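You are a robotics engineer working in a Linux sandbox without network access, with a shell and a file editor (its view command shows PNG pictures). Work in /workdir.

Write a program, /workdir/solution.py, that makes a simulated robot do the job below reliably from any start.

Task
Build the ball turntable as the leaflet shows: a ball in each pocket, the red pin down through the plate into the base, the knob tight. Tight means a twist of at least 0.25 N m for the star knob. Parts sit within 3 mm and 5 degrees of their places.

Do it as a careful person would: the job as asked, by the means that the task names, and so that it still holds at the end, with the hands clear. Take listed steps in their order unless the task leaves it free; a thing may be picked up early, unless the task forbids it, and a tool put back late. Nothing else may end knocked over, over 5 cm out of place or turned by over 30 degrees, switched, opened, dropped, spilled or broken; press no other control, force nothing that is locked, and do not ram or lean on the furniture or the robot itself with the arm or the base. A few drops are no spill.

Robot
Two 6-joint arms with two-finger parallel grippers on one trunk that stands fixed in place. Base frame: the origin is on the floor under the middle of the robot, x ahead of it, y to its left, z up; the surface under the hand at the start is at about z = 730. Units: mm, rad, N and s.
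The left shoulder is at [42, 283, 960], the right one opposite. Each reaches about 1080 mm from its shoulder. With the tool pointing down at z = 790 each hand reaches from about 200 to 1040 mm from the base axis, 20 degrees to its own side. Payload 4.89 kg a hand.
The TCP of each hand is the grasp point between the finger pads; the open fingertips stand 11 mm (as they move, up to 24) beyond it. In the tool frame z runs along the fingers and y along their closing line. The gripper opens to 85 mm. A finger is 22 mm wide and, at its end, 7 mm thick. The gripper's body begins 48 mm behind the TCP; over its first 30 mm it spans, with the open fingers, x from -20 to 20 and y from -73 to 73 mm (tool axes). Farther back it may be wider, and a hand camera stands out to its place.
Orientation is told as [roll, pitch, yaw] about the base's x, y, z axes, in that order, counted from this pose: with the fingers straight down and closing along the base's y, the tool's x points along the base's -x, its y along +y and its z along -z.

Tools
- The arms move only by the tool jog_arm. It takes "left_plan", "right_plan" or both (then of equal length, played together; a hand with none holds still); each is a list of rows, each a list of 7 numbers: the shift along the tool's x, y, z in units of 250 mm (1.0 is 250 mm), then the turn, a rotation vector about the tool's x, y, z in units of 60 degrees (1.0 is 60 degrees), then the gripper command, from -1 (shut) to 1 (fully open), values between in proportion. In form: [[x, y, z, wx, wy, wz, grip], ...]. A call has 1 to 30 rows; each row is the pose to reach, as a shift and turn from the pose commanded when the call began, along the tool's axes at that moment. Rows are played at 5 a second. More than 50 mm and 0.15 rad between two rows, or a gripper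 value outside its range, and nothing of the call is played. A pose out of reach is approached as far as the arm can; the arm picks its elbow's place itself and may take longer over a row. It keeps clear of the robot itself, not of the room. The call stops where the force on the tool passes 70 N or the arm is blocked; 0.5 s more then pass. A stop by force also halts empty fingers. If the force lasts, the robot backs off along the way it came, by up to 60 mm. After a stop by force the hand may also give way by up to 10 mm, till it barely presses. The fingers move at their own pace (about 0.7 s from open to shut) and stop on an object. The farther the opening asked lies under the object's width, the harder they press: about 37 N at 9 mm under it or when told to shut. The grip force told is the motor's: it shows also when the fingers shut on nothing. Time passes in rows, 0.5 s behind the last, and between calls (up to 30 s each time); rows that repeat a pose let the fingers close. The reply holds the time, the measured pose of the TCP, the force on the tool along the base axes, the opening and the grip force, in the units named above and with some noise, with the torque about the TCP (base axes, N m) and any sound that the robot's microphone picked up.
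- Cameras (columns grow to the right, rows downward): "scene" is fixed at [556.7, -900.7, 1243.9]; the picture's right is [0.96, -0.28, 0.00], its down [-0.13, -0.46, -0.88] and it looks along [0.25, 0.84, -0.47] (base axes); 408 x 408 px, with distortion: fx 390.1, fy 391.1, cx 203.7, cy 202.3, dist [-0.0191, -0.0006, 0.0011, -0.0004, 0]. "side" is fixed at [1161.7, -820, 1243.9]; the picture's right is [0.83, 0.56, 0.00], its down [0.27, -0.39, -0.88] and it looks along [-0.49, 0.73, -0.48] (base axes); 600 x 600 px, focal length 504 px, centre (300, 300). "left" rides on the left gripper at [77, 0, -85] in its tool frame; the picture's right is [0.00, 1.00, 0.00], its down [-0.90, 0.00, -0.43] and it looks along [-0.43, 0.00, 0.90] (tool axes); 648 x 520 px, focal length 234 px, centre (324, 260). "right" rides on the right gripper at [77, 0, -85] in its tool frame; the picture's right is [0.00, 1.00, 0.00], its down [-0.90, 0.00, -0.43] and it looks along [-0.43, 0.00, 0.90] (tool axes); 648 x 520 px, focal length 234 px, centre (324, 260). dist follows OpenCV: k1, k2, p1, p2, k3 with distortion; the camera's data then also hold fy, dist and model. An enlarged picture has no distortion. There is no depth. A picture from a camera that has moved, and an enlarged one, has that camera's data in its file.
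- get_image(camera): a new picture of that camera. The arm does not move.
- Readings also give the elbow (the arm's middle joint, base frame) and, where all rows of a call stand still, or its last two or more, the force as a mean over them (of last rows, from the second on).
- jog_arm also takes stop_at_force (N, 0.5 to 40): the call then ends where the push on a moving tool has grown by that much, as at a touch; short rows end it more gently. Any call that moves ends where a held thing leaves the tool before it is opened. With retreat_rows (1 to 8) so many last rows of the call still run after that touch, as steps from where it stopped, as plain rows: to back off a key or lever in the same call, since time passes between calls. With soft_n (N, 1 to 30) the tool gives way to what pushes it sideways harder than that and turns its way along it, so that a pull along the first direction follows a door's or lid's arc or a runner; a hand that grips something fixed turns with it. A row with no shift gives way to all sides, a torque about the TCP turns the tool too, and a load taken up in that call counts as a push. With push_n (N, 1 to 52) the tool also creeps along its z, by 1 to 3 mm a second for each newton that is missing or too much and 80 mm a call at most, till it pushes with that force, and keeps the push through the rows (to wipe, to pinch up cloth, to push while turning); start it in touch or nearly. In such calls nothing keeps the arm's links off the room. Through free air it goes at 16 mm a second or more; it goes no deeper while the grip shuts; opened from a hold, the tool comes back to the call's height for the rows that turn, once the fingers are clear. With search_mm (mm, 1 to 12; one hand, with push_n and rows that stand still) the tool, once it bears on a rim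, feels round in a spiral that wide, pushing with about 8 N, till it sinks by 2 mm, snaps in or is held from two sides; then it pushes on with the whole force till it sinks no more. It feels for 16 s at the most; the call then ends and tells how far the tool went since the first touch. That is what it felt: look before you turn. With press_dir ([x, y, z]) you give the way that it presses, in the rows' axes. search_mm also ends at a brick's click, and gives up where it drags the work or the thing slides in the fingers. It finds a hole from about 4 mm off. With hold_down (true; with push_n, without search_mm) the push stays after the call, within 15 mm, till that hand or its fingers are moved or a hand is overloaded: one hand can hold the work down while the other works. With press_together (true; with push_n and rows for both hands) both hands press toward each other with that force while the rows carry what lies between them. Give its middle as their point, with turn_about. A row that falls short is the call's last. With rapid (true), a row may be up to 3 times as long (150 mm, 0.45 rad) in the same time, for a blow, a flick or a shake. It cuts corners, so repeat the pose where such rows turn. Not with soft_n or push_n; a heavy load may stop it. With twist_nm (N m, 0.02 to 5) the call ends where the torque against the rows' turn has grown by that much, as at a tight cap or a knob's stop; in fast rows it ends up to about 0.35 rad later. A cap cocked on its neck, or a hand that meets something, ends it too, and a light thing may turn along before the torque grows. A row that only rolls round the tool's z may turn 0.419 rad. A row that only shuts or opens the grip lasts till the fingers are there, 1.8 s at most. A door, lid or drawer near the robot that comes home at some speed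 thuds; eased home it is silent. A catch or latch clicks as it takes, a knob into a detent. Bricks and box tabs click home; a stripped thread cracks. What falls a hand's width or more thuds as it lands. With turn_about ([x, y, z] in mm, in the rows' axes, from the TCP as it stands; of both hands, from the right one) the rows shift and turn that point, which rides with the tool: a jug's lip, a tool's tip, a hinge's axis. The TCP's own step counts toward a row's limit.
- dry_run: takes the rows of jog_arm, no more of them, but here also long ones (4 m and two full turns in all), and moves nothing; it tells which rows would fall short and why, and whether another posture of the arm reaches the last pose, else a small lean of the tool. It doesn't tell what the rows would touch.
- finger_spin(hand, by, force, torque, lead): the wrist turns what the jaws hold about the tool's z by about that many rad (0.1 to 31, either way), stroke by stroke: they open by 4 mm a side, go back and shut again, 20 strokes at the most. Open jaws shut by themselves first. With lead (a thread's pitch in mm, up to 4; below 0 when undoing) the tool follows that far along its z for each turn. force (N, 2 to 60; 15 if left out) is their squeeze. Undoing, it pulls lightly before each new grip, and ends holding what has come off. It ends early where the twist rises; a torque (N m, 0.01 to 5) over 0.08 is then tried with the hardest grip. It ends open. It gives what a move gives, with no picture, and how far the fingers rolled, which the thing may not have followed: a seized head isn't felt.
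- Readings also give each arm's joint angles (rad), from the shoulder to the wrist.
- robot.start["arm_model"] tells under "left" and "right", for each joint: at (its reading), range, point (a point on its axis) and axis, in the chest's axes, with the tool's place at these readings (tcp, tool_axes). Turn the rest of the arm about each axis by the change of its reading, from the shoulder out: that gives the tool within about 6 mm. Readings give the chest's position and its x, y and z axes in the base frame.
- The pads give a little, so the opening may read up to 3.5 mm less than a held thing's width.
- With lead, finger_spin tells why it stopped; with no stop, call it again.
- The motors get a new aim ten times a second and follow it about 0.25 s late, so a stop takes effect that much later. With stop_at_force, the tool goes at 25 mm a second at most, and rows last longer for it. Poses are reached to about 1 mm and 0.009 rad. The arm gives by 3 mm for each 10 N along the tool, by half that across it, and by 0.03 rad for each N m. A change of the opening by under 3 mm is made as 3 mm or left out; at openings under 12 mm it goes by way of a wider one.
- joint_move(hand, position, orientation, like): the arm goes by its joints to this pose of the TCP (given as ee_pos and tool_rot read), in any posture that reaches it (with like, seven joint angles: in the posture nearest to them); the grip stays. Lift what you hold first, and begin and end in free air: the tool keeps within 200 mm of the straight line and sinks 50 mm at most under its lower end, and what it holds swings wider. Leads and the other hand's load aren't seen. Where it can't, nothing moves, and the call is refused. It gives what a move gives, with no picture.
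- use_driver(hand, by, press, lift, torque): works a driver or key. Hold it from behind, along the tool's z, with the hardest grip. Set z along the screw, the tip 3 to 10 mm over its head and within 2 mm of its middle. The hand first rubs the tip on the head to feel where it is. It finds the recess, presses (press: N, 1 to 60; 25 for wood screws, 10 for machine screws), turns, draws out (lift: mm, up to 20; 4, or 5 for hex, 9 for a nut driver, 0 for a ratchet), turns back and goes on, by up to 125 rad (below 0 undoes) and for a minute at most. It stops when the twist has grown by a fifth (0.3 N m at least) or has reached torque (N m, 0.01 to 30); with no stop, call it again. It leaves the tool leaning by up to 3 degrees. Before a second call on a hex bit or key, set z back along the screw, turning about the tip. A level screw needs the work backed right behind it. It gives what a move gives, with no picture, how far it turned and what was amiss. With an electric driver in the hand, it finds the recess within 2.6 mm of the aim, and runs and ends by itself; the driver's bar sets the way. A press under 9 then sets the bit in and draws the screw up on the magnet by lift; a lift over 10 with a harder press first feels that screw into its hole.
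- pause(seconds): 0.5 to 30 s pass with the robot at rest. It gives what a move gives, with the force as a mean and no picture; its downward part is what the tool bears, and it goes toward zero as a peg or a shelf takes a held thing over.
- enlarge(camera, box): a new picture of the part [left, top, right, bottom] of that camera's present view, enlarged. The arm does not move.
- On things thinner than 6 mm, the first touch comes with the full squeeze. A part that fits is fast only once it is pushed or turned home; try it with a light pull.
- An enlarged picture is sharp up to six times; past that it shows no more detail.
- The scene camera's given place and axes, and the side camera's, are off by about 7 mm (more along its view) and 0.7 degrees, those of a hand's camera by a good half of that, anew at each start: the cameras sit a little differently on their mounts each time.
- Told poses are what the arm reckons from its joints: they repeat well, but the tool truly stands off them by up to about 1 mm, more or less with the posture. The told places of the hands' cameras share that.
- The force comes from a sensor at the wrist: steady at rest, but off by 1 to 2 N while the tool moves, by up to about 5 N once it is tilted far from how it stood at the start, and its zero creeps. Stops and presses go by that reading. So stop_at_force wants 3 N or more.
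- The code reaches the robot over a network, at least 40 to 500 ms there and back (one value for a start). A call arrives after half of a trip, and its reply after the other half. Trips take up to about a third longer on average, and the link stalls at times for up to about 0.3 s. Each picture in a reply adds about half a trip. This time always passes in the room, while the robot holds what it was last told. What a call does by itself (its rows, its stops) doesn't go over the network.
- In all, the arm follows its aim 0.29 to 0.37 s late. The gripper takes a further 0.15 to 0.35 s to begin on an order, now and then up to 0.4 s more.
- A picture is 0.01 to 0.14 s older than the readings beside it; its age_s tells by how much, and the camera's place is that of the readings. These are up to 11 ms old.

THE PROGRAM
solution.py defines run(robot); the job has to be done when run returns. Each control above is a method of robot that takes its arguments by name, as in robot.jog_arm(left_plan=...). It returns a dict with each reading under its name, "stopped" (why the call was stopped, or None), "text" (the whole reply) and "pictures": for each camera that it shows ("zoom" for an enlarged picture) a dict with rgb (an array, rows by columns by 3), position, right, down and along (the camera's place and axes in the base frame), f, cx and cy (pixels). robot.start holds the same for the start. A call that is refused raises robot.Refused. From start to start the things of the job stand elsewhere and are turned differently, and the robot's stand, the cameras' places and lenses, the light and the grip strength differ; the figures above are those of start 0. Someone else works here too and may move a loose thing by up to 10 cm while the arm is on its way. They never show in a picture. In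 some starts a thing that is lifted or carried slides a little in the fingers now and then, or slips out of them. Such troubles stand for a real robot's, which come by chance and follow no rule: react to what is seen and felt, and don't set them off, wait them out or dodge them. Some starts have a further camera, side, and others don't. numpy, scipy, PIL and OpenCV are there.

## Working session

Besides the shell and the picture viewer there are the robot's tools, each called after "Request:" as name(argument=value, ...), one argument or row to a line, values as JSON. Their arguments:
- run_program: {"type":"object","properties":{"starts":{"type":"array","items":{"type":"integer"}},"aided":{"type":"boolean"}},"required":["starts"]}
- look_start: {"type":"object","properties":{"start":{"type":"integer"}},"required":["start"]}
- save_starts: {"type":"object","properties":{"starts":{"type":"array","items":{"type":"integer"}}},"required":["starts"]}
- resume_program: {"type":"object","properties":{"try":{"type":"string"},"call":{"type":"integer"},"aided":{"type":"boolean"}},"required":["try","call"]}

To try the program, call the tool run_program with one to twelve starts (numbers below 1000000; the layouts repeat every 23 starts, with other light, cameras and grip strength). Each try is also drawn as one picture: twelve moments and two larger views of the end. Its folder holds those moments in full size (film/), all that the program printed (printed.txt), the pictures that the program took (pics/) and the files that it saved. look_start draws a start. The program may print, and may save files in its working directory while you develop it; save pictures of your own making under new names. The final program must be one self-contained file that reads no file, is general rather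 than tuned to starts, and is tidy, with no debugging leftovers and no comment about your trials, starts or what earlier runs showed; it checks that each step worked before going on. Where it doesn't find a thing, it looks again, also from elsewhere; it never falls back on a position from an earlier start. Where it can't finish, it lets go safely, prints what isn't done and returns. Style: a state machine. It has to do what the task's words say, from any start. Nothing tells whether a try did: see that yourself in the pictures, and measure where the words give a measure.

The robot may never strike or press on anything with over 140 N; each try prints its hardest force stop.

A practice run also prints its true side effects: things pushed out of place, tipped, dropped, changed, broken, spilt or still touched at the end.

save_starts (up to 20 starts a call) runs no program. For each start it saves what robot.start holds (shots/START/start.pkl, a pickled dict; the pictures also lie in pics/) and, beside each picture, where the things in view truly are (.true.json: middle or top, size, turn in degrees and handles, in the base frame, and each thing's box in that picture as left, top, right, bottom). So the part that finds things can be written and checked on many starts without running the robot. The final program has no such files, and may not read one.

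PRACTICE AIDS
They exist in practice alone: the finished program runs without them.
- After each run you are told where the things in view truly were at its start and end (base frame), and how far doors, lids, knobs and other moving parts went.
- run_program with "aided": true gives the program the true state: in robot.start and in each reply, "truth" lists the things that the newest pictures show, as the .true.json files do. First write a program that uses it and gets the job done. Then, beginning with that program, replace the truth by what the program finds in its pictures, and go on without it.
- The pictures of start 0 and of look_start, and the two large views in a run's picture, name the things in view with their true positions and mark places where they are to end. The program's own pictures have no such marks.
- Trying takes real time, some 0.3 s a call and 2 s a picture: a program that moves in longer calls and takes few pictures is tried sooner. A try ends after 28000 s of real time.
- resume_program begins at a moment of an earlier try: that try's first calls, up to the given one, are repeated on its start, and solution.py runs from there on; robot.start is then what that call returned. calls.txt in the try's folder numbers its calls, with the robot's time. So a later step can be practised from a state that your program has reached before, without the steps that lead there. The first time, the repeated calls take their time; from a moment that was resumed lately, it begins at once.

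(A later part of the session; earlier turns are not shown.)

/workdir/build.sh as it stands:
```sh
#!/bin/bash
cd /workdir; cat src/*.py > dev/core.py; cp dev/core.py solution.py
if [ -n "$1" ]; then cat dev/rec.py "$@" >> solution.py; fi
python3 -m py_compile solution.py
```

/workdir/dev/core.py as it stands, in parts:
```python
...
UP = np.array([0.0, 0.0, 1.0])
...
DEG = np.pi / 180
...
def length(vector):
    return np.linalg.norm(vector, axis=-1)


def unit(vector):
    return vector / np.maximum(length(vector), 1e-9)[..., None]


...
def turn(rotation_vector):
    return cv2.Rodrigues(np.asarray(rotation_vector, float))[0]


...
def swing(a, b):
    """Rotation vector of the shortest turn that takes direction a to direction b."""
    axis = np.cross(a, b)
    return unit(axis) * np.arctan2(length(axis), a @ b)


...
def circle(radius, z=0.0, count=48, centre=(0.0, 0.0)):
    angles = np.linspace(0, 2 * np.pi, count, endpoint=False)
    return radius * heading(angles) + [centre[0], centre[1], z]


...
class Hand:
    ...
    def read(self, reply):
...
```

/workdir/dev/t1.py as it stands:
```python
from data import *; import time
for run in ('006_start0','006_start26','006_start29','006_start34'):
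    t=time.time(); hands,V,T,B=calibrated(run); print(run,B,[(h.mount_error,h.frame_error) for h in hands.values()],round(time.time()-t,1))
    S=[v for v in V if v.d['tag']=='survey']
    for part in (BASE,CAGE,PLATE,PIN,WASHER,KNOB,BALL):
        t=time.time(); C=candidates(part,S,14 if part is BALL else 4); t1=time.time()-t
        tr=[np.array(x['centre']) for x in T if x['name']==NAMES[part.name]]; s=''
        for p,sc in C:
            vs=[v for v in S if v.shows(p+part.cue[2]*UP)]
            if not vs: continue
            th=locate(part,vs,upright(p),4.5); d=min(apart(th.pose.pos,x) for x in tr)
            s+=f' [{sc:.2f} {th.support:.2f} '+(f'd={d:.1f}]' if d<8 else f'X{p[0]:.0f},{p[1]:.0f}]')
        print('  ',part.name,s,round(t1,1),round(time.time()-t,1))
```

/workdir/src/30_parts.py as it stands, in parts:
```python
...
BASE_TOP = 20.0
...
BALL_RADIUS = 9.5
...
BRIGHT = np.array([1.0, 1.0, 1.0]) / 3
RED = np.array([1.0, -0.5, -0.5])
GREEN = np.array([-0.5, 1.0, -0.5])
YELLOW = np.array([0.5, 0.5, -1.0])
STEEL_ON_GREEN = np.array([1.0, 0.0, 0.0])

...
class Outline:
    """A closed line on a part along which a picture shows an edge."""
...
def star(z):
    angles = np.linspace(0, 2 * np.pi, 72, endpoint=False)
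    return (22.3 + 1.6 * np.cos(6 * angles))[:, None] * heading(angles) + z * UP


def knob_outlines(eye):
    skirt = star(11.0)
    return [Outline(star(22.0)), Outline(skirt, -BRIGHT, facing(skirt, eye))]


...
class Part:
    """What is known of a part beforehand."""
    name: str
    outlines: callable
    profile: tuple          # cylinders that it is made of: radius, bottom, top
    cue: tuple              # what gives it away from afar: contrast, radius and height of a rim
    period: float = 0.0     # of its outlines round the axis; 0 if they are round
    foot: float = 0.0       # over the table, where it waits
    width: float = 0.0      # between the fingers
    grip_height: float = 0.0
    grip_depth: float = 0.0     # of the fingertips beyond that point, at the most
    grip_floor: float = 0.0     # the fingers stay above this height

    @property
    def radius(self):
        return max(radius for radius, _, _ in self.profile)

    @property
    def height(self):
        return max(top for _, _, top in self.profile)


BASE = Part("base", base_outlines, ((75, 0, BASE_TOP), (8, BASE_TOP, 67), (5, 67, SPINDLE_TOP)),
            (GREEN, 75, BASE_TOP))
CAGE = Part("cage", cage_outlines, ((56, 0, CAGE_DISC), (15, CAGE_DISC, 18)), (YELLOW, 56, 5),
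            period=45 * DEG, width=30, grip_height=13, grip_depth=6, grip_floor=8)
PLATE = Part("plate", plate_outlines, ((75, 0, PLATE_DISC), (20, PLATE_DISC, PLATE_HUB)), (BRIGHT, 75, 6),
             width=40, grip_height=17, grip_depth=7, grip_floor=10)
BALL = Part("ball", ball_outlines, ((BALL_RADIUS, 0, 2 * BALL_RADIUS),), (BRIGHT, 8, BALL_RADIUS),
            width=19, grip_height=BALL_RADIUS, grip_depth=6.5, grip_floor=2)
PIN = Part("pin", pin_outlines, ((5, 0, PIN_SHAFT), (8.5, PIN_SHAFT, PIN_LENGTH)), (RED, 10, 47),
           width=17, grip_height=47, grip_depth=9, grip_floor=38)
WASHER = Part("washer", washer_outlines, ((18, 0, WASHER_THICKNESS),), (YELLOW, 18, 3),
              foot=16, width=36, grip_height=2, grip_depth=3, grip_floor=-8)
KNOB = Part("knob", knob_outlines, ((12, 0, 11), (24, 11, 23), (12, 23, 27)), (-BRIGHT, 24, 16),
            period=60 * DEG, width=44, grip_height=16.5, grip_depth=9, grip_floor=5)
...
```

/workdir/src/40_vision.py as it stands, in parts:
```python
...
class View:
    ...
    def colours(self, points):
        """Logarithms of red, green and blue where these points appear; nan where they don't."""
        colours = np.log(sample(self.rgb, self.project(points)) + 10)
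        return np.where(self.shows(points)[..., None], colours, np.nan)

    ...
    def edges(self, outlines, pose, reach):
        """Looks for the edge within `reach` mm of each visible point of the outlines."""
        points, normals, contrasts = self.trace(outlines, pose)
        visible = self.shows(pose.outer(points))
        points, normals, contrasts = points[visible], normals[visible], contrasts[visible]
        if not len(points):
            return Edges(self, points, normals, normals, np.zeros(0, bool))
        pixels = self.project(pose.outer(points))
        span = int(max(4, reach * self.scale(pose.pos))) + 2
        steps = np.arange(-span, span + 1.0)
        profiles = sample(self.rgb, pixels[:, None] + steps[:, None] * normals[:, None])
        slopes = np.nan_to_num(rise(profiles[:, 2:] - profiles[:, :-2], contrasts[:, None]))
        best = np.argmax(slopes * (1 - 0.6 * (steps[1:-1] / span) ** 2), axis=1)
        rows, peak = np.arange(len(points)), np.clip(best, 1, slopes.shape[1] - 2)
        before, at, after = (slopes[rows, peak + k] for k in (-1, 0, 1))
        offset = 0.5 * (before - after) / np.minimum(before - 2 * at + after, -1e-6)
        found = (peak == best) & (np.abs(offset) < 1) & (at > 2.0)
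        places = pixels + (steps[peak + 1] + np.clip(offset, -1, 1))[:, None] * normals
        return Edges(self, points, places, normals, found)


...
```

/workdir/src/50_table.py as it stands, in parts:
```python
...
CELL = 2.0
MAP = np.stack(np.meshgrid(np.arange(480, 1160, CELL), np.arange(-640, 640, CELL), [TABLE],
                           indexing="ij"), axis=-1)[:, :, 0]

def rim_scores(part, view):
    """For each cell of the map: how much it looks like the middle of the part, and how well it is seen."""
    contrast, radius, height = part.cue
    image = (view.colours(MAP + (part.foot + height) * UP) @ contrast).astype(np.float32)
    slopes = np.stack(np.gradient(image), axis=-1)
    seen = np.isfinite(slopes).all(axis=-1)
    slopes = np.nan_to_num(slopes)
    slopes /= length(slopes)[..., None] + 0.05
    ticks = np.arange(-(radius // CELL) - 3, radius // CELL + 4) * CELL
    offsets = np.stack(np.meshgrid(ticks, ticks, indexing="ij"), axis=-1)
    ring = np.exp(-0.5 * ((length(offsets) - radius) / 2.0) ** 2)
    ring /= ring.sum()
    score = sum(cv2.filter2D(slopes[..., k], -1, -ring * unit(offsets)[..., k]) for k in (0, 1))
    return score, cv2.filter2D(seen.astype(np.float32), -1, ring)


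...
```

View /workdir/pics/m.png

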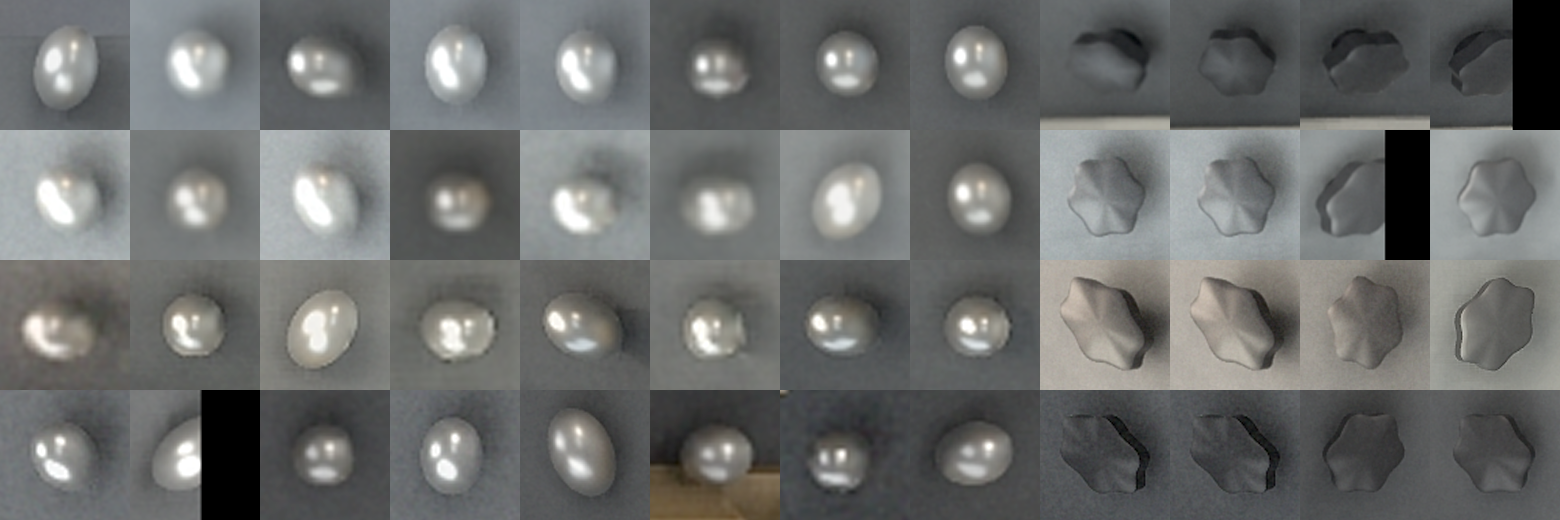

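```bash
cd /workdir; python3 - <<'EOF'
p='src/30_parts.py'; s=open(p).read()
s=s.replace('''STEEL_ON_GREEN =''','''STEEL = np.array([-0.5, 0.0, 1.5])
STEEL_ON_GREEN =''')
s=s.replace("cue: tuple              # what gives it away from afar: contrast, radius and height of a rim","cue: Outline            # a level rim that gives it away from afar")
s=s.replace("(GREEN, 75, BASE_TOP))","Outline(circle(75, BASE_TOP, 240), GREEN))")
s=s.replace("(YELLOW, 56, 5)","Outline(circle(56, 5, 180), YELLOW)").replace("(BRIGHT, 75, 6)","Outline(circle(75, 6, 240), BRIGHT)")
s=s.replace("(BRIGHT, 8, BALL_RADIUS)","Outline(circle(7.5, BALL_RADIUS), STEEL)").replace("(RED, 10, 47)","Outline(circle(10, 47), RED)").replace("(YELLOW, 18, 3)","Outline(circle(18, 3), YELLOW)").replace("(-BRIGHT, 24, 16)","Outline(star(22.0))")
open(p,'w').write(s)
p='src/40_vision.py'; s=open(p).read()
s=s.replace('''        best = np.argmax(slopes''','''        slopes -= ndimage.uniform_filter1d(np.maximum(slopes, 0), 13, axis=1, mode="nearest")
        best = np.argmax(slopes''').replace("(at > 2.0)","(at > 1.2)")
s=s.replace("span = int(max(4,","span = int(max(5,")
open(p,'w').write(s)
p='src/50_table.py'; s=open(p).read()
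s=s[:s.index('def rim_scores')]+'''def rim_scores(part, views):
    """For each cell of the map, how well the edges round it match the rim of the part."""
    rim, signed = part.cue.points, part.cue.contrast is not None
    directions, seen = np.zeros(MAP.shape[:2], complex), np.zeros(MAP.shape[:2])
    for view in views:
        image = view.colours(MAP + (part.foot + rim[0, 2]) * UP) @ (part.cue.contrast if signed else BRIGHT)
        slope = np.gradient(image, axis=0) + 1j * np.gradient(image, axis=1)
        seen += np.isfinite(slope)
        slope = np.nan_to_num(slope)
        slope /= np.abs(slope) + 0.05
        directions += slope if signed else slope ** 2
    directions /= seen + 0.5

    half = int(length(rim[:, :2]).max() / CELL) + 4
    scores = []
    for yaw in [0.0] if signed else np.arange(0, part.period, 10 * DEG):
        points = (rim[:, 0] + 1j * rim[:, 1]) * np.exp(1j * yaw) / CELL
        normals = np.exp(1j * np.angle(1j * (np.roll(points, -1) - np.roll(points, 1))))
        kernel = np.zeros((2 * half + 1,) * 2, complex)
        cells = tuple(np.round(axis).astype(int) + half for axis in (points.real, points.imag))
        np.add.at(kernel, cells, (normals if signed else normals ** 2) / len(points))
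        kernel = ndimage.gaussian_filter(kernel, 0.7)
        scores.append(sum(cv2.filter2D(take(directions), -1, take(kernel)) for take in (np.real, np.imag)))
    return np.max(scores, axis=0)


def candidates(part, views, count):
    """The places on the table that look most like the part, the likeliest first."""
    scores = rim_scores(part, views)
    peaks = np.argwhere((scores == ndimage.maximum_filter(scores, 9)) & (scores > 0.03))
    peaks = peaks[np.argsort(-scores[tuple(peaks.T)])][:count]
    return [(MAP[i, j] + part.foot * UP, scores[i, j]) for i, j in peaks]


def gleam(views, foot):
    """How much brighter than its surroundings a colourless spot is, as a steel ball is."""
    centre, gleams = foot + BALL_RADIUS * UP, []
    for view in views:
        square = turn(swing(UP, unit(view.camera.pos - centre))).T
        inside = view.colours(centre + np.vstack([circle(r, count=12) for r in (1.5, 3.5, 5.5)]) @ square)
        around = view.colours(centre + circle(14.0, count=24) @ square)
        if np.isfinite(inside).all() and np.isfinite(around).all():
            tint = abs(np.median(inside[:, 0] - inside[:, 2]))
            gleams.append(np.quantile(inside @ BRIGHT, 0.8) - np.quantile(around[:, 2], 0.7) - max(0.0, 2 * tint - 0.4))
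    return np.median(gleams) if gleams else 0.0


'''
open(p,'w').write(s)
EOF
./build.sh; cd dev; sed -i 's/part.cue\[2\]/part.cue.points[0,2]/; s/s+=f. \[{sc:.2f} {th.support:.2f} ./s+=f" [{sc:.2f} {gleam(vs,p) if part is BALL else th.support:.2f} "/; s/14 if part is BALL else 4/12 if part is BALL else 3/' t1.py; python3 t1.py
```

```text
006_start0 [849.77 -91.88 730.  ] [(array([ 0.38, -1.2 , -2.15,  0.56, -4.29, -3.53]), array([ 0.  ,  0.  , -0.25])), (array([ 1.41, -0.33,  4.01,  0.64, -9.42,  6.26]), array([-0.26, -1.11, -1.12]))] 0.6
   base  [0.35 0.94 d=0.1] [0.08 0.08 X1148,-136] [0.06 0.08 X874,-582] 0.3 0.4
   cage  [0.45 0.78 d=0.6] [0.22 0.08 X820,-268] [0.21 0.07 X724,-266] 0.3 0.6
   plate  [0.67 0.70 d=0.7] [0.20 0.13 X856,-92] [0.14 0.08 X702,-138] 0.3 0.4
   pin  [0.56 0.80 d=0.7] [0.36 0.25 X1088,-112] [0.22 0.10 X1118,-140] 0.3 0.4
   washer  [0.52 0.57 d=1.1] [0.27 0.18 X958,-202] [0.23 0.16 X686,-298] 0.3 0.4
   knob  [0.25 0.18 X972,-212] [0.25 0.47 d=2.9] [0.20 0.21 X854,-80] 0.4 0.7
   ball  [0.58 0.82 d=0.8] [0.58 0.81 d=1.1] [0.57 0.77 d=0.1] [0.56 0.84 d=0.7] [0.55 0.76 d=0.7] [0.53 0.73 d=0.8] [0.51 0.68 d=1.9] [0.49 0.85 d=2.1] [0.40 -0.02 X860,-226] [0.40 -0.00 X774,-226] [0.37 0.10 X1064,66] [0.37 -0.03 X970,-242] 0.2 0.5
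006_start26 [850.98 -41.62 730.  ] [(array([ 2.67, -0.81,  6.68,  6.6 , 10.35,  1.77]), array([ 0.  ,  0.  , -1.12])), (array([  0.46,  -0.61, -11.58,  -0.32,  -2.67,   3.86]), array([-1.46, -0.6 , -0.94]))] 0.7
   base  [0.34 0.90 d=1.5] [0.06 0.06 X954,-228] [0.06 0.07 X868,-232] 0.2 0.4
   cage  [0.25 0.65 d=1.8] [0.21 0.12 X866,-524] [0.21 0.08 X726,-218] 0.2 0.5
   plate  [0.61 0.75 d=1.5] [0.17 0.13 X856,-40] [0.16 0.11 X812,-242] 0.2 0.3
   pin  [0.53 0.82 d=1.7] [0.34 0.25 X1054,62] [0.23 0.12 X1084,42] 0.2 0.3
   washer  [0.46 0.69 d=2.2] [0.25 0.14 X906,-264] [0.23 0.12 X688,-244] 0.2 0.3
   knob  [0.24 0.67 d=3.3] [0.23 0.19 X920,-256] [0.22 0.21 X904,-192] 0.3 0.5
   ball  [0.59 0.86 d=1.5] [0.58 0.83 d=1.8] [0.56 0.73 d=1.2] [0.55 0.54 d=1.9] [0.53 0.56 d=1.2] [0.53 0.75 d=2.2] [0.51 0.52 d=1.8] [0.50 0.58 d=1.2] [0.40 -0.02 X862,-176] [0.39 0.00 X774,-176] [0.37 -0.06 X824,-176] [0.36 0.03 X896,-212] 0.2 0.5
006_start29 [850.02 -42.7  730.  ] [(array([-0.19, -2.96,  3.21, -0.25,  1.46, -2.97]), array([ 0.  ,  0.  , -0.15])), (array([ 0.14,  0.83, -2.75, -3.24, -2.06,  1.5 ]), array([-0.58, -0.25, -1.29]))] 0.6
   base  [0.37 0.97 d=1.0] [0.06 0.08 X1120,4] [0.06 0.06 X856,0] 0.2 0.4
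   cage  [0.38 0.79 d=0.1] [0.20 0.08 X726,-218] [0.20 0.11 X866,-526] 0.2 0.5
   plate  [0.63 0.73 d=0.3] [0.16 0.11 X812,-242] [0.15 0.13 X854,-42] 0.2 0.3
   pin  [0.61 0.77 d=0.8] [0.38 0.17 X1066,34] [0.20 0.08 X922,-284] 0.2 0.3
   washer  [0.53 0.52 d=1.2] [0.24 0.13 X894,-208] [0.24 0.15 X910,-292] 0.2 0.3
   knob  [0.24 0.59 d=0.8] [0.22 0.23 X906,-214] [0.19 0.23 X924,-282] 0.3 0.5
   ball  [0.59 0.94 d=0.6] [0.58 0.88 d=0.5] [0.57 0.71 d=0.1] [0.56 0.89 d=0.9] [0.56 0.83 d=0.1] [0.55 0.72 d=1.6] [0.54 0.85 d=0.8] [0.52 0.71 d=0.9] [0.40 -0.09 X774,-176] [0.37 -0.14 X860,-176] [0.36 -0.18 X824,-176] [0.35 -0.14 X898,-246] 0.2 0.6
006_start34 [849.41  56.62 730.  ] [(array([-0.43, -0.12, -3.31, -0.05,  1.4 , -9.74]), array([ 0.  ,  0.  , -0.34])), (array([-1.34, -1.65,  9.29, -4.9 ,  0.26,  0.72]), array([ 1.  ,  0.7 , -1.69]))] 0.6
   base  [0.30 0.95 d=1.3] [0.06 0.08 X886,-126] [0.06 0.09 X968,-122] 0.2 0.4
   cage  [0.46 0.94 d=0.4] [0.23 0.08 X864,-424] [0.22 0.10 X724,-116] 0.2 0.5
   plate  [0.66 0.68 d=0.8] [0.18 0.16 X854,60] [0.15 0.15 X826,-94] 0.2 0.4
   pin  [0.56 0.94 d=1.0] [0.38 0.17 X1066,26] [0.23 0.32 X850,56] 0.2 0.3
   washer  [0.53 0.64 d=1.0] [0.26 0.14 X910,-70] [0.23 0.15 X686,-84] 0.2 0.4
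   knob  [0.22 0.23 X922,-80] [0.20 0.43 d=3.1] [0.18 0.17 X934,-146] 0.3 0.6
   ball  [0.66 1.17 d=0.9] [0.62 0.92 d=1.0] [0.61 0.89 d=1.3] [0.61 0.86 d=0.8] [0.60 0.84 d=2.4] [0.60 0.98 d=1.0] [0.59 0.92 d=2.9] [0.57 0.88 d=2.1] [0.36 -0.07 X860,-78] [0.36 0.00 X912,-102] [0.35 0.02 X868,270] [0.34 0.23 X938,252] 0.2 0.6
```

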